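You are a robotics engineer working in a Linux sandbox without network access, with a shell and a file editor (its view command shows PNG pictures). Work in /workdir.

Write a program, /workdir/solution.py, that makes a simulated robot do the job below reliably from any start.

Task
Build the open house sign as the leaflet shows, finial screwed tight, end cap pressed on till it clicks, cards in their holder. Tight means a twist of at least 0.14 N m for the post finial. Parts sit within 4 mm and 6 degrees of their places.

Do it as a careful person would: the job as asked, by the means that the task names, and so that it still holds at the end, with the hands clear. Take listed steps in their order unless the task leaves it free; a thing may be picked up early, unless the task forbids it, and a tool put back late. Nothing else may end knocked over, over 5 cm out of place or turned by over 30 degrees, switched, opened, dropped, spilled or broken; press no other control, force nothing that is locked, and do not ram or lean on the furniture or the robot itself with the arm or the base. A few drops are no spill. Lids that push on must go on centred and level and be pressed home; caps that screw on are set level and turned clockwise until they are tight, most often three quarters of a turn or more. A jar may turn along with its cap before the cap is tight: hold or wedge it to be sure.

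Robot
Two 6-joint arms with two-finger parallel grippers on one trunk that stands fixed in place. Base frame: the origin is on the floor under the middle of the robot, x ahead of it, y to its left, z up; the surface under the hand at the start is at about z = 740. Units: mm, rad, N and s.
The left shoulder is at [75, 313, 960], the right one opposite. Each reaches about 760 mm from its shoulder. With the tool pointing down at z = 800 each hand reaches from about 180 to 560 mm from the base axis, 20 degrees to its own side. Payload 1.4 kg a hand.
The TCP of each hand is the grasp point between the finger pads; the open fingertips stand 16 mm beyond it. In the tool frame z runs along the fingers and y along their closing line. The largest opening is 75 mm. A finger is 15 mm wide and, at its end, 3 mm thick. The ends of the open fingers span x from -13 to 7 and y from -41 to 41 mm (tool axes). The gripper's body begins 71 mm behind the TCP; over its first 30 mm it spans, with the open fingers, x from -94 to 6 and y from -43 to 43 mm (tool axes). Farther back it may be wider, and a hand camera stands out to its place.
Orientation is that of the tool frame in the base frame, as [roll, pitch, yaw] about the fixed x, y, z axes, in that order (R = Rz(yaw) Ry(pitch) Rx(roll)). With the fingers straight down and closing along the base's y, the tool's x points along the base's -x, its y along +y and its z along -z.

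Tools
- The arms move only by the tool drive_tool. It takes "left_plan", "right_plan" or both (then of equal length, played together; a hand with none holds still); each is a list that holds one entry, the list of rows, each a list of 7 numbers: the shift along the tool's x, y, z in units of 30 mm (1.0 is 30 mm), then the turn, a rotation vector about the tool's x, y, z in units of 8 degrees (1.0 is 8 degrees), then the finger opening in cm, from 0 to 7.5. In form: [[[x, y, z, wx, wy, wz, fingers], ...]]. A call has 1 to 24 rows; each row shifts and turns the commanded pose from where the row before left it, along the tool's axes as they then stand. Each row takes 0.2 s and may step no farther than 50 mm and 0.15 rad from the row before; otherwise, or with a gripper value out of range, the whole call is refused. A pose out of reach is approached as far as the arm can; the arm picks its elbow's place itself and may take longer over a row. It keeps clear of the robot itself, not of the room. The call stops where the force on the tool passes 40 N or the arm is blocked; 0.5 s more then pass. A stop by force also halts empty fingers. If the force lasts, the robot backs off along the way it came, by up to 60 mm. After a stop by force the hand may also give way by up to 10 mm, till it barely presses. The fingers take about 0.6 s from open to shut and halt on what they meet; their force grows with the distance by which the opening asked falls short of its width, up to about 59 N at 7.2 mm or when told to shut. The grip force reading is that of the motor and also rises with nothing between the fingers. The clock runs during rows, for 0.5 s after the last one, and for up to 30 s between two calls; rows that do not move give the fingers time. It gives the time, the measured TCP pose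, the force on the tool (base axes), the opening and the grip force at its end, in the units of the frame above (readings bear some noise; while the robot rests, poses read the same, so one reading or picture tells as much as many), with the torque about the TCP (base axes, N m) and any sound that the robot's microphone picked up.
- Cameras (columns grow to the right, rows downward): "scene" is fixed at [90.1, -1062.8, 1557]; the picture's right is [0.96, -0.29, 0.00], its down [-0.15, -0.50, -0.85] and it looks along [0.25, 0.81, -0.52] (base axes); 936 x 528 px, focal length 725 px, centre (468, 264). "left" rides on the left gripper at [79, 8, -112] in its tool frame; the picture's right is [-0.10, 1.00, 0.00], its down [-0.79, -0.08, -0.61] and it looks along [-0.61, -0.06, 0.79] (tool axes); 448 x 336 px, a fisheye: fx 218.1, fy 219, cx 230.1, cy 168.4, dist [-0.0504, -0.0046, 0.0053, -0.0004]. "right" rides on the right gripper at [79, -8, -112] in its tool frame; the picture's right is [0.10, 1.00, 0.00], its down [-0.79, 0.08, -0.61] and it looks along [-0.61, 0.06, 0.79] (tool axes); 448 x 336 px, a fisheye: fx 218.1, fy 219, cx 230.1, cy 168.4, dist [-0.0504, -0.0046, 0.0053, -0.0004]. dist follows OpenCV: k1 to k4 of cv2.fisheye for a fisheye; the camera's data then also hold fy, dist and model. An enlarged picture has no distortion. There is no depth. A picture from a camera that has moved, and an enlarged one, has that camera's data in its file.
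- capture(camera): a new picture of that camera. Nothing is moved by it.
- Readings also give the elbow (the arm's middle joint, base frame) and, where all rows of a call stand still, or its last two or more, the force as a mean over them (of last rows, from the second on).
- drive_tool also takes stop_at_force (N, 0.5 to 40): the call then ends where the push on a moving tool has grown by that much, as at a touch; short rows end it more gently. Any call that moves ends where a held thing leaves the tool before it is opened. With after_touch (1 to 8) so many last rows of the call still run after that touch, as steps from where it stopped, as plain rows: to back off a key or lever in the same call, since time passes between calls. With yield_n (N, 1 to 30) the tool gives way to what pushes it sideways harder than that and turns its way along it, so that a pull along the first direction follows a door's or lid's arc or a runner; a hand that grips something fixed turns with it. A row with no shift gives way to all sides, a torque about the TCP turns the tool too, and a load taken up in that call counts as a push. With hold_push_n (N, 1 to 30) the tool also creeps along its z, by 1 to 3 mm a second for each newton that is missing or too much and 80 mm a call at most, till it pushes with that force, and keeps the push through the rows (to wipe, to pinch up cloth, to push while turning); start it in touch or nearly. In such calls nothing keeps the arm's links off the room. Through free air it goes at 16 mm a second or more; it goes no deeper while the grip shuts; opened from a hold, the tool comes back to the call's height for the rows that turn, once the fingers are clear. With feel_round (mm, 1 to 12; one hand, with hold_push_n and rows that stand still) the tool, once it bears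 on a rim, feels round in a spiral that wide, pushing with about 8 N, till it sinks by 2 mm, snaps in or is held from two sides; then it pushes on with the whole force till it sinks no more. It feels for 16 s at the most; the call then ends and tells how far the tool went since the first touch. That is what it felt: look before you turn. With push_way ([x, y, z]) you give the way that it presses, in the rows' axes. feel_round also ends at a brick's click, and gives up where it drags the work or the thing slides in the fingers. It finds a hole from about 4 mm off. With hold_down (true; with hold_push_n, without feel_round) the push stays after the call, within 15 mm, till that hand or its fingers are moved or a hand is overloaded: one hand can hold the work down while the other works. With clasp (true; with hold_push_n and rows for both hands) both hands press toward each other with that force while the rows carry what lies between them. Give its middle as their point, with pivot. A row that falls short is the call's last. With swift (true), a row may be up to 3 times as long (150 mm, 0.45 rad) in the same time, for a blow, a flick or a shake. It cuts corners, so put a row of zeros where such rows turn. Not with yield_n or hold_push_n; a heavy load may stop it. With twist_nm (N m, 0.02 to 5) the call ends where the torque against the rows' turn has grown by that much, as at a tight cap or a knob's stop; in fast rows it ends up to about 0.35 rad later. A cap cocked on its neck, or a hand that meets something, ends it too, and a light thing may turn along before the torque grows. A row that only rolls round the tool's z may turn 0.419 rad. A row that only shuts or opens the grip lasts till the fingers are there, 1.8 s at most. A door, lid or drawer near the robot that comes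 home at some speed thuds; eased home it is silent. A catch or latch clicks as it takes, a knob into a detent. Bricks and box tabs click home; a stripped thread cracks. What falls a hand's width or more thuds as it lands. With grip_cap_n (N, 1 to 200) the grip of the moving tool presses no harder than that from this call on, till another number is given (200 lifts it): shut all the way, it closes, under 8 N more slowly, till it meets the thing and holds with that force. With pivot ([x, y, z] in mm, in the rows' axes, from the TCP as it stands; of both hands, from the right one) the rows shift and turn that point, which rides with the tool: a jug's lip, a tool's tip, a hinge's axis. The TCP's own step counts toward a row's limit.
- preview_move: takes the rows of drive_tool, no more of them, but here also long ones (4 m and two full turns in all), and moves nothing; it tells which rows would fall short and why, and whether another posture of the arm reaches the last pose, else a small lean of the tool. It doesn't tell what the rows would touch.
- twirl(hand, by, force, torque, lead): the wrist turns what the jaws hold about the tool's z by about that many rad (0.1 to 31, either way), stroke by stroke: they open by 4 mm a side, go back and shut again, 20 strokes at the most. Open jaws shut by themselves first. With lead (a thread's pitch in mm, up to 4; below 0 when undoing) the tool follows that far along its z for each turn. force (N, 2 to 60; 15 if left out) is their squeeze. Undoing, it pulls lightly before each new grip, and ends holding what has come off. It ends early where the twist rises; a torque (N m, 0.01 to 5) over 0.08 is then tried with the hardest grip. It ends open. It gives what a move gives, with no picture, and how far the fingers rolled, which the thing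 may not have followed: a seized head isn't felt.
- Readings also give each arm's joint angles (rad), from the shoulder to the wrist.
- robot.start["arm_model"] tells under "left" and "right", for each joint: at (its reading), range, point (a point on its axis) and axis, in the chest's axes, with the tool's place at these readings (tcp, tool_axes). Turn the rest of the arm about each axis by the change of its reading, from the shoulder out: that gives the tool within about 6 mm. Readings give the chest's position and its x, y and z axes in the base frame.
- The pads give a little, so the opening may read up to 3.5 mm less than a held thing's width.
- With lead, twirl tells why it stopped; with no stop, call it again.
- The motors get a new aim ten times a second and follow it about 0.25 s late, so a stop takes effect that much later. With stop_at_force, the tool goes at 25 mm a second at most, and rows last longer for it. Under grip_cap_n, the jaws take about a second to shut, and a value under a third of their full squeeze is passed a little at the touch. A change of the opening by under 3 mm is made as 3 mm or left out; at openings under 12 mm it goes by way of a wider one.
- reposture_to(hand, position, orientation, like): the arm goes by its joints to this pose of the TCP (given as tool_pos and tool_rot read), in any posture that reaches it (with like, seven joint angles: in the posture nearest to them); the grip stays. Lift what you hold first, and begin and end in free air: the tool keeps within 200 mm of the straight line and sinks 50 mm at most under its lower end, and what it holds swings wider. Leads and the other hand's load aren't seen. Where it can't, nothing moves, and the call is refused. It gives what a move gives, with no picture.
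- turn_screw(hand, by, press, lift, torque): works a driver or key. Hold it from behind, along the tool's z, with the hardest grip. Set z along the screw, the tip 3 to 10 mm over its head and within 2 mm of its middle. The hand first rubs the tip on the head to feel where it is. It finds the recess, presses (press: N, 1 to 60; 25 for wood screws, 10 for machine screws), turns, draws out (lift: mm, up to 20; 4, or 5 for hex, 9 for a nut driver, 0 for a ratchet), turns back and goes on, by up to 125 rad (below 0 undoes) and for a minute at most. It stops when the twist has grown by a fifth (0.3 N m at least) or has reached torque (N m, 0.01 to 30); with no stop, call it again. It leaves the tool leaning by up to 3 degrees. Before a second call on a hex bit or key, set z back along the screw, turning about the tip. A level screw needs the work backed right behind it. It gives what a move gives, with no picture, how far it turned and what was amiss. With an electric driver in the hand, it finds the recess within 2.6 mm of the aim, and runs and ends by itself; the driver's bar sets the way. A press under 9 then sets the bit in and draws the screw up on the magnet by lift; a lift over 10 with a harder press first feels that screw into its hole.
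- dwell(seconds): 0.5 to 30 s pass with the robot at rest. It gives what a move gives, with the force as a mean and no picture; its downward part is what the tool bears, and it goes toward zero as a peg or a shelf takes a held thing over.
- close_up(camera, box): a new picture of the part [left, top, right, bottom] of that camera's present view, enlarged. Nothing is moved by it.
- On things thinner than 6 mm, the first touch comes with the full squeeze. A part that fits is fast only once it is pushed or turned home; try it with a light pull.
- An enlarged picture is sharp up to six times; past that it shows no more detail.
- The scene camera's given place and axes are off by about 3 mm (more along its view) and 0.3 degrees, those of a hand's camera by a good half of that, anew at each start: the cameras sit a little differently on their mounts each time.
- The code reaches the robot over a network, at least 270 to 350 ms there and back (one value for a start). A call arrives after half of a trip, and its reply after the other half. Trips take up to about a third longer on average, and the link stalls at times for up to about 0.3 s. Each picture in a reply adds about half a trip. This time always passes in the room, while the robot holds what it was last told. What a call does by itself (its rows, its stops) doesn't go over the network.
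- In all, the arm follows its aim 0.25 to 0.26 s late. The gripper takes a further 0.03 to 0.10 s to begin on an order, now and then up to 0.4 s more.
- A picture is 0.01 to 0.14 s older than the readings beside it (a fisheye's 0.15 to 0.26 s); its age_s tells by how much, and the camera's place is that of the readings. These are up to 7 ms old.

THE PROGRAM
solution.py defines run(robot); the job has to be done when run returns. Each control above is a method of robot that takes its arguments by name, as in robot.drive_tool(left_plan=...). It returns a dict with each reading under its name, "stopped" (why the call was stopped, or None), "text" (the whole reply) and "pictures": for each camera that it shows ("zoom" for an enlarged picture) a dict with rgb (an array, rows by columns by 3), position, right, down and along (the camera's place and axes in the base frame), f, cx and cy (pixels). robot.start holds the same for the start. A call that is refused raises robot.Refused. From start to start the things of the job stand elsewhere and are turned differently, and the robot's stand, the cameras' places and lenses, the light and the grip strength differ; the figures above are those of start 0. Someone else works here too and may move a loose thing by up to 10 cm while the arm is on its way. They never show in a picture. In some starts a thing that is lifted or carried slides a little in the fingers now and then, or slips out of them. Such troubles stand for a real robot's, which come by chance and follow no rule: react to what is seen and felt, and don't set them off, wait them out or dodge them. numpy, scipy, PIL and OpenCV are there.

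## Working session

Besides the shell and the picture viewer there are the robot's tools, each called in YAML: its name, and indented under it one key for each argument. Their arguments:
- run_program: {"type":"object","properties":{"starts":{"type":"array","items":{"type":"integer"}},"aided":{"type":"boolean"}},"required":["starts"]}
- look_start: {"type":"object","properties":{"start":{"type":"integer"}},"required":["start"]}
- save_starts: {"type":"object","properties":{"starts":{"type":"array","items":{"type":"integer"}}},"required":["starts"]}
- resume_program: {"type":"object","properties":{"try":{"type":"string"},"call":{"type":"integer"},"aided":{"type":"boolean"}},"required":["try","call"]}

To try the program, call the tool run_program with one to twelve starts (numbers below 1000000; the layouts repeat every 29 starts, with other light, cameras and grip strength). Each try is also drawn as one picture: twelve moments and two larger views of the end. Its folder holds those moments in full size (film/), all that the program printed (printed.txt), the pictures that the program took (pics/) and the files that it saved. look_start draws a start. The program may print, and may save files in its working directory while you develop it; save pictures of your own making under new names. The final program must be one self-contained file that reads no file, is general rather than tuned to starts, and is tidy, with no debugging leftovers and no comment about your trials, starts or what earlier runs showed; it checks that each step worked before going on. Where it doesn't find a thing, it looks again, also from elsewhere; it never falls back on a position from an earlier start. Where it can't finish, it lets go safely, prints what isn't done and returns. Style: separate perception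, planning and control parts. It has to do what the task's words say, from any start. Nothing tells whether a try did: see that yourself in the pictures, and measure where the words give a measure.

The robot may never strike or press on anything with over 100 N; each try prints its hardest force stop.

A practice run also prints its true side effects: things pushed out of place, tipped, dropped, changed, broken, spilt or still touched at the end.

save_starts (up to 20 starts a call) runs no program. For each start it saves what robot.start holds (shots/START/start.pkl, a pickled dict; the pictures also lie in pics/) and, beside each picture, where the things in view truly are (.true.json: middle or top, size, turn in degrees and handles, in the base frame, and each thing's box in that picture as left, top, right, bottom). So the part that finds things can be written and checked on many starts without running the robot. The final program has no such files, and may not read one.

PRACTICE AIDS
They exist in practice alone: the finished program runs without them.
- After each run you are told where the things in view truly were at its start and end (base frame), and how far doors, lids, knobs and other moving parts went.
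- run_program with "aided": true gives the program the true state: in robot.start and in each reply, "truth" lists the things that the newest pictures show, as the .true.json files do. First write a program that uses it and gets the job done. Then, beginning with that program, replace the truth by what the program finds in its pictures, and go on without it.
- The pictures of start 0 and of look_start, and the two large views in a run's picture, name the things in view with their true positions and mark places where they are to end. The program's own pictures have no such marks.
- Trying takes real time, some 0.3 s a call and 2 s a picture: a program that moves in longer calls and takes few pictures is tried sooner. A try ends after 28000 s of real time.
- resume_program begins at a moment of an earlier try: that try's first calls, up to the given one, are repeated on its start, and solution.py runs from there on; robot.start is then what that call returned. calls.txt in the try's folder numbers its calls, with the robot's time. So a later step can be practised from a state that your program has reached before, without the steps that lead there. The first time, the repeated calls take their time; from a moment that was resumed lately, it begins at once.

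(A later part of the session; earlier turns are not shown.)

```bash
cd /workdir && cat src/35_belief.py src/15_parts.py dev.py exp/r1.py
```

```text
# ======================================================================================
# Perception: what is known of where things are
# ======================================================================================

class Belief:
    """A tree of frames with one covariance of all their errors, each a twist in the frame's own axes."""

    def __init__(self):
        self.local, self.parent, self.slots = {}, {}, {}
        self.covariance = np.zeros((0, 0))

    def enter(self, name, covariance):
        """Gives a name errors that are independent of all others."""
        if name not in self.slots:
            self.slots[name] = slice(len(self.covariance), len(self.covariance) + len(covariance))
            self.covariance = np.pad(self.covariance, (0, len(covariance)))
        slot = self.slots[name]
        self.covariance[slot, :] = self.covariance[:, slot] = 0
        self.loosen(name, covariance)

    def loosen(self, name, covariance):
        self.covariance[self.slots[name], self.slots[name]] += covariance

    def put(self, name, frame, covariance, parent=None):
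        self.local[name], self.parent[name] = frame, parent
        self.enter(name, covariance)

    def forget(self, name):
        self.local.pop(name, None)
        self.parent.pop(name, None)

    def locate(self, name):
        """A frame's pose in the room, and its twist for each error."""
        if name is None:
            return pose(), np.zeros((6, len(self.covariance)))
        above, twist = self.locate(self.parent[name])
        twist = adjoint(inv(self.local[name])) @ twist
        twist[:, self.slots[name]] += np.eye(6)
        return above @ self.local[name], twist

    def __getitem__(self, name):
        return self.locate(name)[0]

    def relative(self, name, to):
        (frame, twist), (origin, origin_twist) = self.locate(name), self.locate(to)
        return inv(origin) @ frame, twist - adjoint(inv(frame) @ origin) @ origin_twist

    def hangs_on(self, name, root):
        return name == root or (name in self.parent and self.hangs_on(self.parent[name], root))

    def hang(self, name, parent):
        """From now on the frame moves with another parent."""
        frame, twist = self.relative(name, parent)
        change = np.eye(len(self.covariance))
        change[self.slots[name]] = twist
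        self.local[name], self.parent[name], self.covariance = frame, parent, change @ self.covariance @ change.T

    def reframe(self, name, like):
        """Describes a symmetric part by that one of its equal poses which is most like a given pose."""
        wanted = inv(self[name]) @ like
        turn = max(PARTS[name].turns, key=lambda each: (each * wanted).sum())
        change = np.eye(len(self.covariance))
        change[self.slots[name], self.slots[name]] = adjoint(inv(turn))
        self.local[name], self.covariance = self.local[name] @ turn, change @ self.covariance @ change.T

    def poses(self):
        return {name: self[name] for name in self.local if name in PARTS}

    def corrected(self, errors=None):
        """A copy with errors put right."""
        out = copy.deepcopy(self)
        if errors is not None:
            out.correct(errors)
        return out

    def correct(self, errors):
        for name in self.local:
            self.local[name] = self.local[name] @ screw(errors[self.slots[name]])

    def adopt(self, other):
        self.__dict__.update(other.__dict__)


class RobotBelief(Belief):
    """A belief that also holds the hands, whose poses follow from the joints, and the cameras."""

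    FLAWS = np.r_[np.array([0, 0.4, 0, 0, 0, 0]) * DEG, 0, 0, -1.6, np.array([0, -1, 0, 0.04, 0.04, 0.45, 0.95]) * DEG]
    FLAW_DOUBTS = np.r_[np.array([0.8, 0.8, 0.6, 2.2, 2, 5]) * DEG, 7, 6, 2.5,
                        np.array([0.2, 0.5, 0.1, 0.03, 0.03, 0.25, 0.4]) * DEG]
    HAND_DOUBT = spread(0.8, 0.18)

    def __init__(self, start):
        super().__init__()
        self.arms = {side: Kinematics(side, start) for side in SIDES}
        self.q, self.gap, self.wrists = {}, {}, {}
        self.put("scene camera", camera_pose(start["pictures"]["scene"]), spread((3, 3, 6), 0.3))
        for side, arm in self.arms.items():
            self.q[side] = arm.angles(start[f"{side}_joint angles"])
            mount = inv(arm.tool(self.q[side])) @ camera_pose(start["pictures"][side])
            arm.flaws = self.FLAWS.copy()
            self.enter(f"{side} arm", np.diag(self.FLAW_DOUBTS ** 2))
            self.put(side, pose(), self.HAND_DOUBT, f"{side} arm")
            self.put(f"{side} camera", mount, spread(1.5, 0.2), side)
        self.read(start)

    def read(self, reply):
        """Takes in new readings. What the arm's model leaves unexplained changes as the arm moves."""
        for side, arm in self.arms.items():
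            q, slot = arm.angles(reply[f"{side}_joint angles"]), self.slots[side]
            moved = np.abs(q - self.q[side]).max()
            if moved > 0:
                kept = 0.85 * np.exp(-moved / 0.3)
                self.covariance[slot, :] *= kept
                self.covariance[:, slot] *= kept
                self.loosen(side, (1 - kept ** 2) * self.HAND_DOUBT)
                self.local[side] = screw(kept * unscrew(self.local[side]))
            self.q[side], self.gap[side] = q, reply[f"{side}_finger_gap"]
        self.follow_joints()

    def follow_joints(self):
        for side, arm in self.arms.items():
            tool = arm.tool(self.q[side])
            joints = np.kron(np.eye(2), tool[:3, :3].T) @ arm.jacobian(self.q[side])
            sags = (joints * arm.loads(self.q[side]))[:, 1:5]
            self.wrists[f"{side} arm"] = tool, np.hstack([joints, adjoint(inv(tool) @ arm.foot()), sags])

    def locate(self, name):
        if name not in self.wrists:
            return super().locate(name)
        twist = np.zeros((6, len(self.covariance)))
        tool, twist[:, self.slots[name]] = self.wrists[name]
        return tool, twist

    def correct(self, errors):
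        super().correct(errors)
        for side, arm in self.arms.items():
            arm.flaws = arm.flaws + errors[self.slots[f"{side} arm"]]
        self.follow_joints()

    def bodies(self, side, boom=True):
        return self.arms[side].bodies(self.q[side], self.gap[side], boom)

    def load(self, side):
        """The part in a hand and its pose there."""
        return next(((name, self.local[name]) for name in PARTS if self.parent.get(name) == side), None)


@dataclass
class View:
    """A picture, the name of its camera's frame, and the robot's bodies as placed in that frame."""

    picture: Picture
    camera: str
    robot: list

    def things(self, belief, poses, *left_out):
        back = inv(belief[self.camera])
        return self.robot + [(shape, back @ frame) for shape, frame in surroundings(poses, *left_out)]


@dataclass
class Sighting:
    """A belief fitted to pictures."""

    belief: Belief
    expected: float = 0.0  # how many edge points were to be seen
    found: float = 0.0     # the share of them that was found
    weakest: float = 0.0   # the least such share among the edges that fix any one motion of the first part

    @property
    def merit(self):
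        return min(self.found, 0.2 + self.weakest) * (self.expected >= 15)


def surroundings(poses, *left_out):
    return [TABLE, STAND] + [(PARTS[name].shape, frame) for name, frame in poses.items() if name not in left_out]


def fit(belief, views, names, most=160):
    """Fits the edges of parts to pictures, correcting all that their places there depend on."""
    errors = np.zeros(len(belief.covariance))
    for attempt in range(3):
        now, probes, twists, owners = belief.corrected(errors), [], [], []
        poses = now.poses()
        for view, name in itertools.product(views, names):
            frame, twist = now.relative(name, view.camera)
            doubt = twist @ belief.covariance @ twist.T / (30 if attempt else 1)
            each = Probes(view.picture, PARTS[name].shape, frame, view.things(now, poses, name), doubt, most)
            if each.count:
                probes, twists, owners = probes + [each], twists + [twist], owners + [name]
        if not probes:
            return Sighting(belief)
        match = Match(probes, twists)
        step = match.best_errors(belief.covariance, errors, searching=not attempt) - errors
        errors += step
        if np.abs(match.gain @ step).max() < 2:
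            break
    support, after = match.pull(match.gain @ step)[0], belief.corrected(errors)
    information = (match.gain.T * support * match.weights) @ match.gain
    covariance = np.linalg.solve(np.eye(len(errors)) + belief.covariance @ information, belief.covariance)
    after.covariance = (covariance + covariance.T) / 2
    bearing = np.vstack([each.bearing * (name == names[0]) for each, name in zip(probes, owners)])
    found, expected = ((bearing.T * share * match.worth) @ bearing + prior * np.eye(6) for share, prior in ((support, 1), (1, 2)))
    weakest = np.linalg.eigvals(np.linalg.solve(expected, found)).real.min()
    return Sighting(after, match.worth.sum(), support @ match.worth / match.worth.sum(), weakest)


# ======================================================================================
# Models: the parts of the sign
# ======================================================================================
# A part's frame is as in the finished sign: x along the sign's arm, z up.

TABLE_TOP = 740.0
UPRIGHT, ON_SIDE, ON_END, INVERTED = np.eye(3), rot(X * np.pi / 2), rot(-Y * np.pi / 2), rot(X * np.pi)


@dataclass
class Part:
    """A part's looks, where it may be pinched, and how it joins its host."""

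    shape: Shape
    paint: int                 # the colour by which it is found
    symmetry: int              # turns about z that leave it the same
    rests: tuple = (UPRIGHT,)  # ways to stand or lie, the usual one first
    pinches: tuple = ()        # (middle, closing line, width, cost)
    host: str = None
    seat: np.ndarray = None    # its pose in the host's frame
    way: np.ndarray = None     # the way in, in the host's frame
    travel: float = 0.0        # from the first touch to the seat
    noses: tuple = ((0, 0, 0),)  # the points of the part that enter, one after the other
    corner: tuple = None       # from the nose to a corner, if it is to enter corner first
    hollow: bool = False       # the nose goes round its host, not into it
    steady: tuple = (0,)       # the costs of setting it down in the first of these ways
    bite: float = 4.0          # this deep in a mouth, it is surely in
    spare: float = 0.0         # it may be let go this far short of the seat
    lift: float = 0.0          # on its way in it rides this far above the seat
    yaws: tuple = (0, 360)     # the range of degrees by which it may be turned in its usual rest
    footing: float = 0.0       # it stands only in the rack, this far above the table

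    @property
    def round(self):
        return self.symmetry > 2

    @property
    def turns(self):
        return pose(axes=rot(np.arange(self.symmetry)[:, None] * Z * 2 * np.pi / self.symmetry))


def make_parts():
    base = Shape().block((-130, -65, 0), (130, 65, 22), BROWN, 3, [((-109.7, -52.7, 17), (-10.3, -25.3, 22))])
    base.block((-108, 2, 18), (-62, 48, 56), WHITE, 3, [((-99.3, 10.7, 18), (-70.7, 39.3, 56))])
    base.sticker((5, -49, 22.5), (115, -31, 22.5), LABEL, Z)
    rack = Shape().block((-80, -65, 0), (80, 65, 18), TAN, 1, [((-70.4, -53.2, 4), (21.3, -38.3, 18))])
    rack.hole((57.5, -30, 18), Z, 4.5)
    leaflet = Shape().wedge([(x, y, z) for x in (-210, 210) for y, z in ((-97, 1), (-95, 0), (50, 265), (52, 264))], WHITE)
    leaflet.solid(np.array([(side * x, y, z) for side in (-1, 1) for x, y, z in ((208, -94, 0), (190, 45, 240), (190, 96, 0))], float), ANY)
    post = Shape().block((-14, -14, 0), (14, 14, 200), WHITE, 1.5, [((-14, -8.25, 150.2), (14, 8.25, 172.5))])
    post.rod(pose(), [(2.9, 200), (2.9, 210), (2, 211)], BRASS)
    arm = Shape().block((-56, -8, -28), (186, 8, 0), WHITE, 1, [((43, -2.85, -8), (130, 2.85, 0)),
                                                               ((-56, -8, -28), (0, 8, -22))])
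    arm.hole((-37.5, 0, 0), Z, 4.1).rod(pose((186, 0, -14), ON_END.T), [(5, 0), (5, 8.6), (3.6, 10)], BRASS)
    arm.line(np.array([-56.0, -8, -22]), np.array([-56.0, 8, -22]), -X, -Z, 1)
    for side in (-Y, Y):
        arm.line(8 * side + (-56, 0, -22), 8 * side + (0, 0, -22), side, -Z, 1)
    arm.edges = arm.edges[arm.distance(arm.edges[:, :3]) < 0.5]
    peg = Shape().rod(pose(), [(2.7, 0), (3.85, 1.3), (3.85, 26)], BRASS).rod(pose(), [(8, 26), (8, 38), (6, 40)], BRASS)
    panel = Shape().block((-65, -2.5, 0), (65, 2.5, 79), TEAL, 0.5)
    for x in (-52, 52):
        panel.block((x - 5, -12.3, 85.7), (x + 5, 12.3, 122.7), BRASS, 1, [((x - 5, -9.15, 88.8), (x + 5, 9.15, 119.7))])
        panel.solid(corners((x - 4, -2.5, 79), (x + 4, 2.5, 85.7)), BRASS)
    cap = Shape().rod(pose(), [(15, 0), (15, 11.5)], BLACK).dome((0, 0, 11.5), (15, 15, 7.5), BLACK)
    cap.edges = cap.edges[cap.edges[:, 2] < 1]
    rider = Shape().block((-42, -2.5, 0), (42, 2.5, 32), RED, 1)
    finial = Shape().rod(pose(), [(16, 0), (16, 11)], WHITE, 0.3).dome((0, 0, 27), (15, 15, 15), WHITE)
    finial.hole((0, 0, 0), -Z, 3.3)
    holder = Shape().block((-49, -13, 0), (49, 13, 28), TAN, 1, [((-45.5, -7.5, 4), (45.5, 7.5, 28))])
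    cards = Shape().block((-44.5, -6.5, 0), (44.5, 6.5, 51), WHITE, 1)
    return {
        "base": Part(base, BROWN, 1),
        "rack": Part(rack, TAN, 1),
        "leaflet": Part(leaflet, ANY, 1, yaws=(-150, -30)),
        "post": Part(post, WHITE, 2, (ON_END, ON_SIDE),
                     [((0, 0, z), line, 28, abs(z - 90) / 20) for z in (25, 80, 100, 120, 140, 185) for line in (X, Y)]
                     + [((0, 0, 160), Y, 28, 3.5)],
                     "base", pose((-85, 25, 12)), -Z, 44, corner=(14, 14, 0)),
        "arm": Part(arm, WHITE, 1, (UPRIGHT, ON_SIDE, ON_SIDE.T, INVERTED),
                    [((x, 0, -14), line, width, abs(x - 55) / 30) for x in (20, 45, 70, 95, 120, 145, 170)
                     for line, width in ((Y, 16), (Z, 28))],
                    "post", pose((14, 0, 172.3)), -X, 56, [(-56, 0, -11)], (0, 8, 11)),
        "peg": Part(peg, BRASS, 24, (UPRIGHT, rot(X * 81 * DEG), INVERTED),
                    [((x, 0, 33 + abs(x) / 2), Y, 16, abs(x) / 2) for x in (-2, 0, 2)] + [((0, 0, 8), Y, 7.7, 1)],
                    "arm", pose((-37.5, 0, -26)), -Z, 26, steady=(5, 0), spare=10),
        "panel": Part(panel, TEAL, 1, (UPRIGHT, rot(X * 83.5 * DEG), rot(-X * 83.5 * DEG)),
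                      [((x, 0, z), Y, width, cost) for x in (-52, 52)
                       for z, width, cost in ((106, 24.6, 0), (68, 5, 0.6), (40, 5, 1.5), (15, 5, 2.5))]
                      + [((x, y, 104.2), Z, 37, 12) for x in (-52, 52) for y in (-11.5, 11.5)]
                      + [((x, 0, 106), X, 10, 0.5) for x in (-52, 52)] + [((0, 0, 67), Y, 5, 0)],
                      "arm", pose((86.5, 0, -119.7)), -X, 156.5, [(-57, 0, 104.2), (47, 0, 104.2)], (0, 8, 14), True,
                      steady=(), lift=1.4, yaws=(-180, 0), footing=4),
        "cap": Part(cap, BLACK, 24, (UPRIGHT, ON_SIDE, INVERTED), [((0, 0, 8), Y, 30, 0), ((0, 0, 10), Y, 30, 0.2)],
                    "arm", pose((186, 0, -14), ON_END.T), -X, 10, bite=-1),
        "rider": Part(rider, RED, 1, (UPRIGHT, ON_SIDE, ON_SIDE.T),
                      [((x, 0, 22), Y, 5, abs(x) / 60) for x in (-32, -16, 0, 16, 32)]
                      + [((x, y, 16), Z, 32, 2) for x in (-25, 25) for y in (-4, 4)],
                      "arm", pose((86.5, 0, -8)), -Z, 8, corner=(42, 2.5, 0), steady=(), yaws=(-180, 0), footing=8),
        "finial": Part(finial, WHITE, 24, (rot(X * 93 * DEG), UPRIGHT), [((0, 0, 9), Y, 32, 0), ((0, 0, 28), Y, 30, 2)],
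                       "post", pose((0, 0, 200)), -Z, 11, steady=(1, 0), bite=-1),
        "holder": Part(holder, TAN, 2, (UPRIGHT, ON_SIDE, INVERTED),
                       [((x, 0, 16), Y, 26, abs(x) / 60) for x in (-36, -18, 0, 18, 36)]
                       + [((x, 0, 14), Z, 28, 1) for x in (-36, 0, 36)],
                       "base", pose((-60, -39, 17)), -Z, 5, corner=(49, 13, 0), bite=2.5),
        "cards": Part(cards, WHITE, 2, (UPRIGHT, ON_SIDE),
                      [((x, 0, 38), Y, 13, abs(x) / 60) for x in (-32, -16, 0, 16, 32)],
                      "holder", pose((0, 0, 4)), -Z, 24, corner=(44.5, 6.5, 0)),
    }


PARTS = make_parts()
RACK_SLOTS = {"panel": pose((0, 41.5, 4)), "rider": pose((-26, 0, 8))}
TABLE = (Shape().solid(corners((-400, -1500, 0), (1500, 1500, TABLE_TOP)), GREEN), pose())


def resting(name, rest):
    """The pose of a part that rests on the table with its middle over the origin."""
    shape = PARTS[name].shape
    floor = TABLE_TOP + PARTS[name].footing * (rest is UPRIGHT)
    return pose((floor - ((shape.vertices - shape.middle) @ rest[2]).min()) * Z, rest) @ pose(-shape.middle)


# ---- development only
import pickle, time, os, traceback
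np.set_printoptions(precision=2, suppress=True, linewidth=200)
DEV = dict(log=None, n=0, calls=0, pics=0, t0=time.time(), truth={}, robot=None)
def trace(*a):
    if DEV['log'] is None: DEV['log'] = open('trace.txt', 'w')
    print('%d %.0fs' % (DEV['calls'], time.time() - DEV['t0']), *[round(float(x), 2) if isinstance(x, (float, np.floating)) else x for x in a], file=DEV['log'], flush=True)
def overlay(belief, view, names):
    im = np.ascontiguousarray(view.picture.rgb.astype('u1')); poses = belief.poses()
    for n in names:
        p = Probes(view.picture, PARTS[n].shape, belief.relative(n, view.camera)[0], view.things(belief, poses, n), spread(0, 0), 260)
        if p.count:
            for u, v in zip(p.pixels, Match([p], [np.eye(6)]).pull(np.zeros(p.count))[0]):
                cv2.circle(im, tuple(int(x) for x in u * 16), 10, (0, 255, 0) if v > .35 else (255, 0, 255), -1, cv2.LINE_AA, 4)
    if im.shape[1] > 448: im = cv2.resize(im[:, 204:732], (448, 448), interpolation=cv2.INTER_AREA)
    return np.pad(im, ((0, 448 - len(im)), (0, 0), (0, 0)))
def trace_fit(belief, s, views, names):
    if not views or DEV.get('quiet'): return
    DEV['n'] += 1; n = names[0]; c = views[0].camera; m = PARTS[n].shape.middle
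    a, b = belief.relative(n, c)[0], s.belief.relative(n, c)[0]
    trace('fit#%d' % DEV['n'], n + '+' * (len(names) - 1), 'n%d f%d w%d moved %.1fmm %.1fdeg' % (s.expected, 100 * s.found, 100 * s.weakest, norm(apply(a, m) - apply(b, m)), norm(difference(a, b)[3:]) / DEG))
    if n != 'base' or s.found < .45 or DEV.get('all'):
        show = set(names) | {k for k in s.belief.poses() if k == 'base' or s.belief.parent[k] in PARTS}
        cv2.imwrite('f%03d.jpg' % DEV['n'], np.hstack([overlay(s.belief, v, show) for v in views])[..., ::-1])
def checkpoint(w, tag):
    keep = {k: v for k, v in vars(w).items() if k not in ('belief', 'eyes', 'hands', 'last_hold')}
    b = dict(vars(w.belief)); b['arms'] = {s: a.flaws for s, a in b['arms'].items()}
    pickle.dump((keep, b, w.eyes.tones, {k: getattr(w.hands, k) for k in ('aim', 'opening', 'droop')}, {**DEV['start']}), open('cp_%d.pkl' % DEV['calls'], 'wb'))
    trace('checkpoint', tag)
def restore(cls, robot, path):
    keep, b, tones, h, start = pickle.load(open(path, 'rb')); robot.start = DEV['start'] = start
    w = cls(robot); vars(w).update(keep); w.eyes.tones = tones; vars(w.hands).update(h)
    for s, f in b.pop('arms').items(): w.belief.arms[s].flaws = f
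    vars(w.belief).update(b); DEV['calls'] = int(path.split('_')[-1][:-4]); return w
NAMES = {'sign base': 'base', 'sign parts rack': 'rack', 'sign post': 'post', 'sign arm': 'arm', 'brass locking peg': 'peg', 'hanging sign panel': 'panel', 'rider strip': 'rider', 'card holder': 'holder', 'sales card pack': 'cards', 'arm end cap': 'cap', 'post finial': 'finial', 'sign leaflet': 'leaflet'}
def true_pose(t):
    n = NAMES[t['name']]; T = pose(np.r_[t['centre'][:2], 0], rot(Z * t['yaw'] * DEG)) @ resting(n, PARTS[n].rests[0])
    if n in ('panel', 'rider'): T[2, 3] = t['foot_top_z'][0]
    return T
def off_truth(n, at):
    if n not in DEV['truth']: return ''
    T = true_pose(DEV['truth'][n]); m = PARTS[n].shape.middle
    return 'off %.0fmm %.0fdeg' % (norm(apply(at, m) - DEV['truth'][n]['centre']), min(norm(difference(at @ u, T)[3:]) for u in PARTS[n].turns) / DEG)
class Spy:
    def __init__(s, robot): s.r = robot; s.start = DEV['start'] = robot.start; s.Refused = robot.Refused; s.note(robot.start)
    def note(s, r):
        for t in r.get('truth', []):
            if t['name'] in NAMES: DEV['truth'][NAMES[t['name']]] = t
    def __getattr__(s, name):
        def f(**k):
            try: r = getattr(s.r, name)(**k)
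            except s.Refused as e: trace('REFUSED', name, e); raise
            DEV['calls'] += 1; s.note(r)
            if 'chest axes' in r['text']:
                extra = r['text'].split('chest axes')[-1].split('\n')[1:]
                if extra: trace('TEXT', name, ' | '.join(extra)[:330])
            return r
        return f
def begin(robot):
    w=Worker(Spy(robot)); B=w.belief
    for h in SIDES: w.hands.renew_aim(h)
    for h in SIDES: w.park(h)
    w.survey(SOUGHT,3)
    trace('SURVEYED',[n+off_truth(n,T)[3:] for n,T in B.poses().items()])
    for h in SIDES: trace(h,B.arms[h].flaws/np.r_[[DEG]*6,1,1,1,[DEG]*7])
    DEV['quiet']=False; checkpoint(w,'surveyed')
    return w
def layout(robot):
    import json,glob
    for k in range(29):
        for f in glob.glob(f'/workdir/shots/{k}/pics/*scene.true.json'):
            d=json.load(open(f)); d=d if isinstance(d,list) else d['things']
            if sum(t['centre']==u['centre'] for t in d for u in robot.start['truth'] if t['name']==u['name'] and t['name'] in NAMES)>5: return k
def run(robot):
    k=DEV['layout']=layout(robot); todo=TODO
    for t in ' '.join(TODO).split('/'):
        if ':' in t and str(k) in t.split(':')[0].split(): todo=t.split(':')[1].split()
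    try:
        w=restore(Worker,Spy(robot),CP) if CP else begin(robot)
        DEV['todo']=todo; left=w.build()
        if left: trace('END gave up',left[0])
        w.stand_down()
    except (Trouble,SystemExit) as e: trace('END',repr(e)); print(repr(e))
    except Exception as e: trace('END CRASH',repr(e),[(f.name,f.lineno) for f in traceback.extract_tb(e.__traceback__)[::-1][:6]])
```

```bash
cd /workdir && cat src/55_grasp.py
```

```text
# ======================================================================================
# Planning: grasps, and the way of a part from where it lies to its seat
# ======================================================================================

APPROACH = 40.0   # the hand comes up to a grasp, and leaves it, along its fingers from this far
LIFT = 25.0       # a part is lifted off, and set down from, this high
STANDOFF = 15.0   # a part is lined up this far before its first touch
RUN_UP = 8.0      # and a shoving fingertip this far
OPEN_TO_TAKE, OPEN_TO_LEAVE = 14.0, 9.0


@dataclass
class Grasps:
    """Tool poses in a part's frame, each with the part's width between the fingers and a cost."""

    tools: np.ndarray
    widths: np.ndarray
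    costs: np.ndarray

    def __getitem__(self, which):
        which = np.atleast_1d(which)
        return Grasps(self.tools[which], self.widths[which], self.costs[which])

    def __len__(self):
        return len(self.tools)

    def repeated(self, turns):
        return Grasps((turns[:, None] @ self.tools).reshape(-1, 4, 4), np.tile(self.widths, len(turns)),
                      np.tile(self.costs, len(turns)))

    def choice(self, more_costs, count):
        """Indices of up to so many cheap and unlike grasps."""
        costs, chosen = self.costs + more_costs, []
        while len(chosen) < count and np.isfinite(costs).any():
            chosen.append(costs.argmin())
            unlike = (self.tools - self.tools[chosen[-1]]) / (0.4, 0.4, 0.4, 25)
            costs = costs + 2 * np.exp(-(unlike ** 2).sum((1, 2)))
            costs[chosen[-1]] = np.inf
        return np.array(chosen, int)


@dataclass
class Move:
    """What is to be done next with a part: 'take', 'shove', 'place', 'hand over' or 'set down'."""

    kind: str
    cost: float
    part: np.ndarray = None  # the part's pose
    side: str = None         # the hand that takes it
    grasp: Grasps = None
    gap: float = None
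    tool: np.ndarray = None  # of a shove: the tool's pose at the first touch, and its step from there
    step: np.ndarray = None


@functools.cache
def grasps_of(name):
    part, rows = PARTS[name], []
    space = Space([(part.shape, pose())])
    for middle, line, width, cost in part.pinches:
        across = np.cross(line, Y if line[0] else X)
        for side, depth in itertools.product((1, -1), (0, 5, 9)):
            along = rot(np.arange(0, 360, 10)[:, None] * DEG * line) @ across
            axes = np.stack(np.broadcast_arrays(np.cross(side * line, along), side * line, along), -1)
            tools = pose(middle - depth * along, axes)
            rows += [(tool, width, cost + (depth / 8) ** 2)
                     for tool in tools[space.of_hand(tools, width + OPEN_TO_TAKE) > 0]]
    return Grasps(*map(np.array, zip(*rows)))


def reach_cost(room):
    return np.where(room > 0, 6 * np.exp(-np.abs(room) / 0.1), np.inf)


def sweep_costs(arm, space, widths, stations, slack=0.0):
    """The costs of passing stations, each (array of tool poses, opening beyond the width); inf if barred."""
    shape = stations[0][0].shape[:-2]
    widths = np.broadcast_to(widths, shape).ravel()
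    alive, room, clear, last = np.arange(len(widths)), np.inf, AMPLE, None
    for tools, extra in stations:
        tools = tools.reshape(-1, 4, 4)[alive]
        q, room_here = arm.solve(tools)
        room = np.minimum(room, room_here) * (1 if last is None else np.abs(q - last).max(1) < 1.2)
        clear = np.where(room > 0, clear, -1.0)
        for width in np.unique(widths[alive]):
            which = (clear > 0) & (widths[alive] == width)
            clear[which] = np.minimum(clear[which], space.of_hand(tools[which], min(width + extra, WIDEST)) + slack)
        clear[clear > 0] = np.minimum(clear[clear > 0], space.of_limbs(arm.frames(q[clear > 0])) + slack)
        alive, room, last, clear = (values[clear > 0] for values in (alive, room, q, clear))
    costs = np.full(len(widths), np.inf)
    swaying = np.min([space.of_hand(tools.reshape(-1, 4, 4)[alive], 20, 0.17) for tools, _ in stations[::3]], 0)
    costs[alive] = reach_cost(room) + 4 * np.exp(-clear / 2) + 0.25 * np.maximum(-swaying, 0)
    return costs.reshape(shape)


def strain_costs(arm, tools, way):
    """Grows with the levers at which a push along a way acts on the soft wrist joints."""
    frames = arm.frames(arm.solve(tools)[0])
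    levers = [dot(np.cross((tools - frames[j])[..., :3, 3], way), frames[j][..., :3, arm.AXES[j]]) for j in (3, 4, 5)]
    return norm(np.stack(levers, -1)) / 20


def wedge_costs(arm, tools, point, way):
    """Grows with the sideways force that the arm's bending makes of a drag at a point; it may jam a sliding part."""
    force = np.linalg.inv(arm.compliance(arm.solve(tools)[0], point) + 0.15 * np.eye(3)) @ way
    return 6 * (norm(np.cross(force, way)) / (force @ way)) ** 2


def plan_brace(side, arm, poses, point, way):
    """The grasp of the post that best takes up a push."""
    grasps = grasps_of("post")
    tools = poses["post"] @ grasps.tools
    stations = [(tools @ pose(-step * Z), OPEN_TO_TAKE) for step in (0, APPROACH / 2, APPROACH)]
    costs = sweep_costs(arm, Space(surroundings(poses, "post")), grasps.widths, stations)
    costs += strain_costs(arm, tools, way) + norm(np.cross(tools[:, :3, 3] - point, way)) / 12
    k = costs.argmin()
    return Move("take", costs[k], poses["post"], side, grasps[k], grasps.widths[k] + OPEN_TO_TAKE)


def plan_stroke(name, arms, poses):
    """The grasp from which a hand can turn an upright round part farthest clockwise, and that angle."""
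    grasps, step, best = grasps_of(name), 10 * DEG, (Move("take", np.inf), 0.0)
    grasps = grasps[grasps.costs < 1.5]
    parts = poses[name] @ pose(axes=axis_turns(2, -step * np.arange(36)))
    tools = parts[:, None] @ grasps.tools
    for side, arm in arms.items():
        stations = [(tools @ pose(-back * Z), OPEN_TO_TAKE) for back in (0, APPROACH)]
        costs, q = sweep_costs(arm, Space(surroundings(poses, name)), grasps.widths, stations), arm.solve(tools)[0]
        costs[np.abs(q - np.roll(q, 1, 0)).max(-1) > 0.4] = np.inf
        for count in range(1, 16):
            costs = np.maximum(costs, np.roll(costs, -1, 0))
            total = costs + 2 * grasps.costs + 40 / count
            at, k = np.unravel_index(total.argmin(), total.shape)
            if total[at, k] < best[0].cost:
                best = Move("take", total[at, k], parts[at], side, grasps[k], grasps.widths[k] + OPEN_TO_TAKE), count * step
    return best


class Routes:
    """The ways by which the hands can bring one part to its seat, among things at given poses."""

    CHANGE_COST = 6.0
    TRIED = 40

    def __init__(self, name, arms, poses, crowd=(), slack=0.0):
        """The part is not set down among the crowd; slack is taken off the usual margins."""
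        self.name, self.part, self.arms, self.poses, self.slack = name, PARTS[name], arms, poses, slack
        self.space = Space(surroundings(poses, name))
        self.neighbours = Space([thing for thing in (*surroundings(poses, name), *crowd) if thing is not TABLE])
        self.onward = functools.cache(self.onward)
        self.depots = functools.cache(self.depots)

    def taking(self, side, grasps, parts, slack=0.0):
        """The costs (poses by grasps) of taking the part from, or setting it down at, given poses."""
        tools = parts[..., None, :, :] @ grasps.tools
        stations = [(tools, OPEN_TO_TAKE), (tools @ pose(-APPROACH * Z), OPEN_TO_TAKE), (shifted(tools, LIFT * Z), 0)]
        return sweep_costs(self.arms[side], self.space, grasps.widths, stations, self.slack + slack)

    def takes(self, side, skewed):
        """For each grasp, the best move that takes the part from where it is.

        In a skewed grasp the fingers come a little askew, and the part turns into line as they shut.
        """
        grasps, at = grasps_of(self.name), self.poses[self.name]
        middle = apply(at, self.part.shape.middle)
        outward = np.cross(unit((middle - self.arms[side].origin) * (1, 1, 0)), Z)
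        in_rack = apply(at, self.part.shape.vertices)[:, 2].min() > TABLE_TOP + 2.5
        skews = [(0, 0)]
        if skewed and (in_rack or self.part.round):
            skews += [(0, 4)] if in_rack else [(0, 8), (0, 16)]
        elif skewed:
            skews = itertools.product((0, -15, 15, -30, 30, -42, 42), (0, 8))
        moves = [Move("take", np.inf)] * len(grasps)
        for yaw, lean in skews:
            parts = turned(turned(at, yaw * DEG * Z, middle), lean * DEG * outward, middle) @ self.part.turns
            tools = parts[:, None] @ grasps.tools
            tools[..., :3, 3] = ((at @ self.part.turns)[:, None] @ grasps.tools)[..., :3, 3]
            extra = OPEN_TO_TAKE + abs(yaw) + lean
            stations = [(tools, extra), (tools @ pose(-APPROACH * Z), extra), (shifted(tools, LIFT * Z), extra)]
            space = Space(surroundings(self.poses)) if yaw else self.space
            costs = sweep_costs(self.arms[side], space, grasps.widths, stations, self.slack) + abs(yaw) / 6 + lean / 3
            for k, turn in enumerate(costs.argmin(0)):
                if costs[turn, k] < moves[k].cost:
                    moves[k] = Move("take", costs[turn, k], tools[turn, k] @ inv(grasps.tools[k]), side, grasps[k],
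                                    min(grasps.widths[k] + extra, WIDEST))
        return moves

    def places(self, side, grasps, slack=0.0):
        host = self.poses[self.part.host]
        back = -host[:3, :3] @ self.part.way
        seats = host @ self.part.seat @ self.part.turns
        tools = shifted(seats, self.part.spare * back)[:, None] @ grasps.tools
        way_in = np.linspace(self.part.travel + STANDOFF - self.part.spare, 0, 2 + int(self.part.travel / 40))
        stations = [(shifted(tools, step * back), 0) for step in way_in]
        stations += [(tools @ pose(-step * Z), OPEN_TO_LEAVE) for step in (0, APPROACH / 3, APPROACH)]
        costs = sweep_costs(self.arms[side], self.space, grasps.widths, stations, self.slack + slack)
        if self.name == "cap":
            costs += strain_costs(self.arms[side], tools, back)
        if self.name == "panel":
            costs += wedge_costs(self.arms[side], tools, apply(seats[0], self.part.noses[0]), back)
        return [Move("place", costs[turn, k], seats[turn]) for k, turn in enumerate(costs.argmin(0))]

    def hand_overs(self, side, grasps, changes):
        other = OTHER[side]
        takers = self.onward(other, changes)
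        takers = takers[takers.choice(0, self.TRIED)]
        random = np.random.default_rng(0)
        parts = pose(random.uniform((330, -90, 900), (440, 90, 1080), (900, 3)),
                     Rotation.random(900, random).as_matrix()) @ pose(-self.part.shape.middle)
        parts = parts[self.space.clearance(parts, part_skin(self.name)) >= AMPLE]

        def meeting_costs(hand, held):
            tools = parts[:, None] @ held.tools
            stations = [(tools @ pose(-step * Z), 2 * OPEN_TO_TAKE) for step in (0, APPROACH)]
            return sweep_costs(self.arms[hand], self.space, held.widths, stations, -15)

        giving, taking, moves = meeting_costs(side, grasps), meeting_costs(other, takers) + takers.costs, []
        for k, tool in enumerate(grasps.tools):
            giver = Space(hand_bodies(tool, grasps.widths[k]) + hand_bodies(tool, grasps.widths[k] + OPEN_TO_TAKE)[:2])
            clear = np.full(len(takers), AMPLE)
            for width, extra in itertools.product(np.unique(takers.widths), (0, OPEN_TO_TAKE)):
                which = takers.widths == width
                clear[which] = np.minimum(clear[which], giver.of_hand(takers.tools[which], min(width + extra, WIDEST)))
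            costs = giving[:, k, None] + taking + np.where(clear > 2, 6 * np.exp(-np.abs(clear) / 5), np.inf)
            moves.append(self.first_free_meeting(side, grasps[k], takers, parts, costs))
        return moves

    def first_free_meeting(self, side, grasp, takers, parts, costs):
        """The cheapest of the meetings (poses by takers) at which the two arms keep clear of each other."""
        giver, taker = self.arms[side], self.arms[OTHER[side]]
        for at, k in zip(*np.unravel_index(np.argsort(costs, axis=None)[:6], costs.shape)):
            if np.isfinite(costs[at, k]):
                bodies = giver.bodies(giver.solve(parts[at] @ grasp.tools[0])[0], grasp.widths[0])
                q = taker.solve(parts[at] @ takers.tools[k:k + 1])[0]
                if min(Space(bodies).of_limbs(taker.frames(q))[0],
                       Space(bodies[:len(LIMBS)]).of_arm(taker, q, WIDEST)[0]) > 10:
                    return Move("hand over", costs[at, k] + self.CHANGE_COST, parts[at], OTHER[side], takers[k],
                                min(takers.widths[k] + OPEN_TO_TAKE, WIDEST))
        return Move("hand over", np.inf)

    def free_poses(self, lying):
        """Slides and turns of a pose to the roomiest spots of the table, and the room there."""
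        nearest = max(260, self.poses["base"][0, 3] - 190)
        spots = np.array([(x, y, 0) for x in np.arange(nearest, nearest + 200, 25) for y in range(-300, 301, 25)])
        spots = spots[np.abs(spots[:, 1] - self.poses["base"][1, 3]) < 400]
        parts = pose(spots[:, None], rot(np.arange(0, 360, 20)[:, None] * DEG * Z)) @ lying
        clear = self.neighbours.clearance(parts.reshape(-1, 4, 4), part_skin(self.name), 20.0).reshape(parts.shape[:2])
        merit, chosen = np.median(clear, 1) - 0.06 * norm(spots - (340, 0, 0)), []
        for _ in range(6):
            chosen.append(merit.argmax())
            merit[norm(spots - spots[chosen[-1]]) < 70] = -np.inf
        return parts[chosen][clear[chosen] > 0], clear[chosen][clear[chosen] > 0]

    def forms(self, grasps, rest):
        """Those equal forms of grasps that keep the hand off the table at a resting part, and the grasp of each."""
        forms = grasps.repeated(self.part.turns[:1 if abs(rest[2, 2]) > 0.99 else None])
        free = np.flatnonzero(Space([TABLE]).of_hand(resting(self.name, rest) @ forms.tools, 40) > -self.slack - 2)
        return forms[free], free % len(grasps)

    def depots(self, way, changes):
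        """Free poses on the table in one of the part's rests, each with the cost of getting from there to the seat."""
        rest = self.part.rests[way]
        parts, clear = self.free_poses(resting(self.name, rest))
        costs = np.full(len(parts), np.inf)
        for side in SIDES:
            takers = self.forms(self.onward(side, changes), rest)[0]
            takers = takers[Space([TABLE]).of_hand(resting(self.name, rest) @ takers.tools, 40) > 0.5]
            takers = takers[takers.choice(0, self.TRIED)]
            costs = np.minimum(costs, (self.taking(side, takers, parts) + takers.costs).min(1, initial=np.inf))
        costs += self.part.steady[way] + 2 - 2 * clear / AMPLE
        return parts[np.isfinite(costs)], costs[np.isfinite(costs)]

    def set_downs_at(self, side, grasps, rest, parts, onward, slack):
        (forms, owners), moves = self.forms(grasps, rest), [Move("set down", np.inf)] * len(grasps)
        costs = self.taking(side, forms, parts, slack).T + onward + self.CHANGE_COST
        for tool, k, row in zip(forms.tools, owners, costs):
            if row.min(initial=np.inf) < moves[k].cost:
                moves[k] = Move("set down", row.min(), parts[row.argmin()] @ tool @ inv(grasps.tools[k]))
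        return moves

    def set_downs(self, side, grasps, changes, slack=0.0):
        options = [self.set_downs_at(side, grasps, self.part.rests[way], *self.depots(way, changes), slack)
                   for way in range(len(self.part.steady))]
        return [cheapest(moves) for moves in zip(*options)]

    def any_set_down(self, side, grasp):
        """A move that lays the part anywhere on the table, if need be just as it is held."""
        for rest in (*self.part.rests[bool(self.part.footing):], self.poses[self.name][:3, :3]):
            move = self.set_downs_at(side, grasp, rest, self.free_poses(resting(self.name, rest))[0], 0, 2.0)[0]
            if np.isfinite(move.cost):
                break
        return move

    def from_hand(self, side, grasps, changes, slack=0.0):
        """For each grasp, the best next move, with at most so many changes of grasp to come."""
        options = [self.places(side, grasps, slack)]
        if changes and len(grasps) and not self.part.round:
            options.append(self.hand_overs(side, grasps, changes - 1))
        if changes and len(grasps) and self.part.steady:
            options.append(self.set_downs(side, grasps, changes - 1, slack))
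        return [cheapest(moves) for moves in zip(*options)]

    def onward(self, side, changes):
        """The grasps from which a hand gets the part to its seat, with their whole costs."""
        grasps = grasps_of(self.name)
        if changes:
            grasps = grasps[grasps.choice(0, 2 * self.TRIED)]
        costs = grasps.costs + [move.cost for move in self.from_hand(side, grasps, changes)]
        return Grasps(grasps.tools, grasps.widths, costs)[np.isfinite(costs)]

    def best_take(self, sequel, skewed, count=None):
        """The best move that takes the part up; sequel gives the moves that would follow grasps."""
        grasps, moves = grasps_of(self.name), [Move("take", np.inf)]
        for side in SIDES:
            takes = self.takes(side, skewed)
            costs = np.array([move.cost for move in takes])
            chosen = grasps.choice(costs, count) if count else np.flatnonzero(np.isfinite(costs))
            if len(chosen):
                moves += [replace(takes[k], cost=costs[k] + grasps.costs[k] + then.cost)
                          for k, then in zip(chosen, sequel(side, grasps[chosen]))]
        return cheapest(moves)

    def pushed(self, spot, step):
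        """Where the part comes to lie when a fingertip shoves one spot of it by a step."""
        at, gyration = self.poses[self.name], 0.62 * self.part.shape.radius
        for k in range(10):
            middle = apply(at, self.part.shape.middle)
            lever = np.cross(Z, spot + k * step / 10 - middle) / gyration
            slide = np.linalg.solve(np.eye(3) + np.outer(lever, lever), step / 10)
            at = shifted(turned(at, lever @ slide / gyration * Z, middle), slide)
        return at

    def shoves(self):
        """Moves by which shut fingers may shove the lying part along, low down on its sides."""
        at, whole = self.poses[self.name], Space(surroundings(self.poses))
        points = apply(at, self.part.shape.vertices)
        ahead = unit(min(at[:3, :3].T, key=lambda axis: abs(axis[2])) * (1, 1, 0))
        for quarter, share, length in itertools.product(range(4), (0.12, 0.5, 0.88), (20, 40)):
            way = rot(quarter * np.pi / 2 * Z) @ ahead
            axes = np.c_[way, np.cross(way, Z), -Z]
            low, high = (points @ axes).min(0), (points @ axes).max(0)
            spot = axes @ (low[0], low[1] + share * (high[1] - low[1]), high[2] - min(6, (high[2] - low[2]) / 2))
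            leans = np.array([axes @ rot(yaw * DEG * Z) @ rot(lean * DEG * Y) @ rot(roll * DEG * Z) for yaw in range(-150, 181, 30)
                              for lean in (0, 20, 35, 50) for roll in (0, 90, -90)])
            tips = corners((-5, -3, FINGERTIP), (6, 3, FINGERTIP)) @ np.swapaxes(leans, 1, 2) @ axes
            tools = pose(spot - np.c_[tips[..., 0].max(1), tips[..., 1].mean(1), tips[..., 2].max(1)] @ axes.T, leans)
            starts = shifted(tools, -RUN_UP * way)
            for side, arm in self.arms.items():
                costs = (sweep_costs(arm, whole, 0, [(starts, 0), (shifted(starts, APPROACH * Z), 0)])
                         + sweep_costs(arm, self.space, 0, [(starts, 0), (shifted(tools, length * way), 0)]))
                if np.isfinite(costs).any():
                    yield Move("shove", costs.min(), self.pushed(spot, length * way), side, tool=tools[costs.argmin()], step=length * way)

    def best_shove(self):
        """The shove after which the part is best taken."""
        moves = [Move("shove", np.inf)]
        for move in self.shoves():
            if self.neighbours.clearance(move.part[None], part_skin(self.name))[0] > 2:
                then = Routes(self.name, self.arms, {**self.poses, self.name: move.part})
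                moves.append(replace(move, cost=move.cost / 3 + cheapest(then.takes(move.side, True)).cost))
        return cheapest(moves)

    def first_move(self):
        best = Move("take", np.inf)
        for changes, skewed, enough in ((0, False, 7), (0, True, 10), (1, False, 15), (1, True, 22), (2, True, 0)):
            take = self.best_take(functools.partial(self.from_hand, changes=changes), skewed, changes and self.TRIED)
            best = cheapest([best, take])
            if best.cost < enough:
                break
        return best

    def next_move(self, side, grasp):
        for changes in range(3):
            move = self.from_hand(side, grasp, changes, slack=2.0)[0]
            if move.cost < 8 + 14 * changes:
                break
        return move


def cheapest(moves):
    return min(moves, key=lambda move: move.cost)


# ======================================================================================
# Planning: looking ahead to later steps
# ======================================================================================

STEPS = ("post", "arm", "peg", "panel", "cap", "rider", "finial", "holder", "cards")


class Staging(Routes):
    """The ways to bring a part to a spot from which later routes lead on."""

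    def __init__(self, later, poses):
        super().__init__(later.name, later.arms, poses, slack=later.slack)
        self.depots = later.depots

    def from_hand(self, side, grasps, changes, slack=0.0):
        return self.set_downs(side, grasps, changes // 2, slack)

    def first_move(self):
        return self.best_take(functools.partial(self.from_hand, changes=0), True, self.TRIED)


def foreseen(poses, base, name):
    """Where things will be when a part's turn comes, with the base at a given pose."""
    poses = {**poses, "base": base}
    for earlier in STEPS[:STEPS.index(name)]:
        poses[earlier] = poses[PARTS[earlier].host] @ PARTS[earlier].seat
    return poses


def in_way_of_base(poses, goal):
    """The things that the base would meet on its way to a goal, once post and arm are on it."""
    track = np.array([between(poses["base"], goal, share) for share in (0, 0.5, 1)])
    gaps = {name: Space([(PARTS[name].shape, at)]).clearance(track, part_skin("base")) for name, at in poses.items()}
    return {name for name, gap in gaps.items() if gap.min() < min(10, gap[0] - 1)} - {"base", "post", "arm"}


def plan_base(arms, poses):
    """A pose of the base, close to where it is, at which the hands reach all the later seats."""
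    def seat_costs(base):
        routes = (Routes(name, arms, foreseen(fixtures, base, name)) for name in ("peg", "panel", "rider", "holder", "cards"))
        return np.array([min(each.onward(side, 0).costs.min(initial=40) for side in SIDES) for each in routes])

    def option(pull, yaw):
        for aside in (0, -12, 12):
            goal = nudged(poses["base"], np.r_[-pull, aside, 0, 0, 0, yaw * DEG])
            if not (met := in_way_of_base(poses, goal)) & {*fixtures, *RACK_SLOTS}:
                return goal, seat_costs(goal).sum() + 5 * len(met) + pull / 20 + abs(yaw) / 6
        return None, 200

    fixtures = {name: at for name, at in poses.items() if not PARTS[name].host}
    present = seat_costs(poses["base"])
    if present.max() < 9.5:
        return poses["base"]
    goals, costs = zip(*(option(pull, yaw) for pull in (0, 21, 42) for yaw in range(-18, 7, 3)))
    costs = ndimage.convolve1d(np.reshape(costs, (3, -1)), (0.2, 0.6, 0.2), mode="nearest")
    return goals[costs.argmin()] if costs.min() < min(present.sum(), 120) else poses["base"]


def plan_slide(arms, poses, goal):
    """The grasp, low on the post, by which the base is best slid to a goal."""
    grasps, moves = grasps_of("post"), []
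    for side, arm in arms.items():
        costs = grasps.tools[:, 2, 3] / 10
        for things in (foreseen(poses, base, "peg") for base in (poses["base"], goal)):
            stations = [(things["post"] @ grasps.tools @ pose(-step * Z), OPEN_TO_TAKE) for step in (0, APPROACH)]
            costs = costs + sweep_costs(arm, Space(surroundings(things, "post")), grasps.widths, stations)
        k = costs.argmin()
        moves.append(Move("take", costs[k], poses["post"], side, grasps[k], grasps.widths[k] + OPEN_TO_TAKE))
    return cheapest(moves)
```

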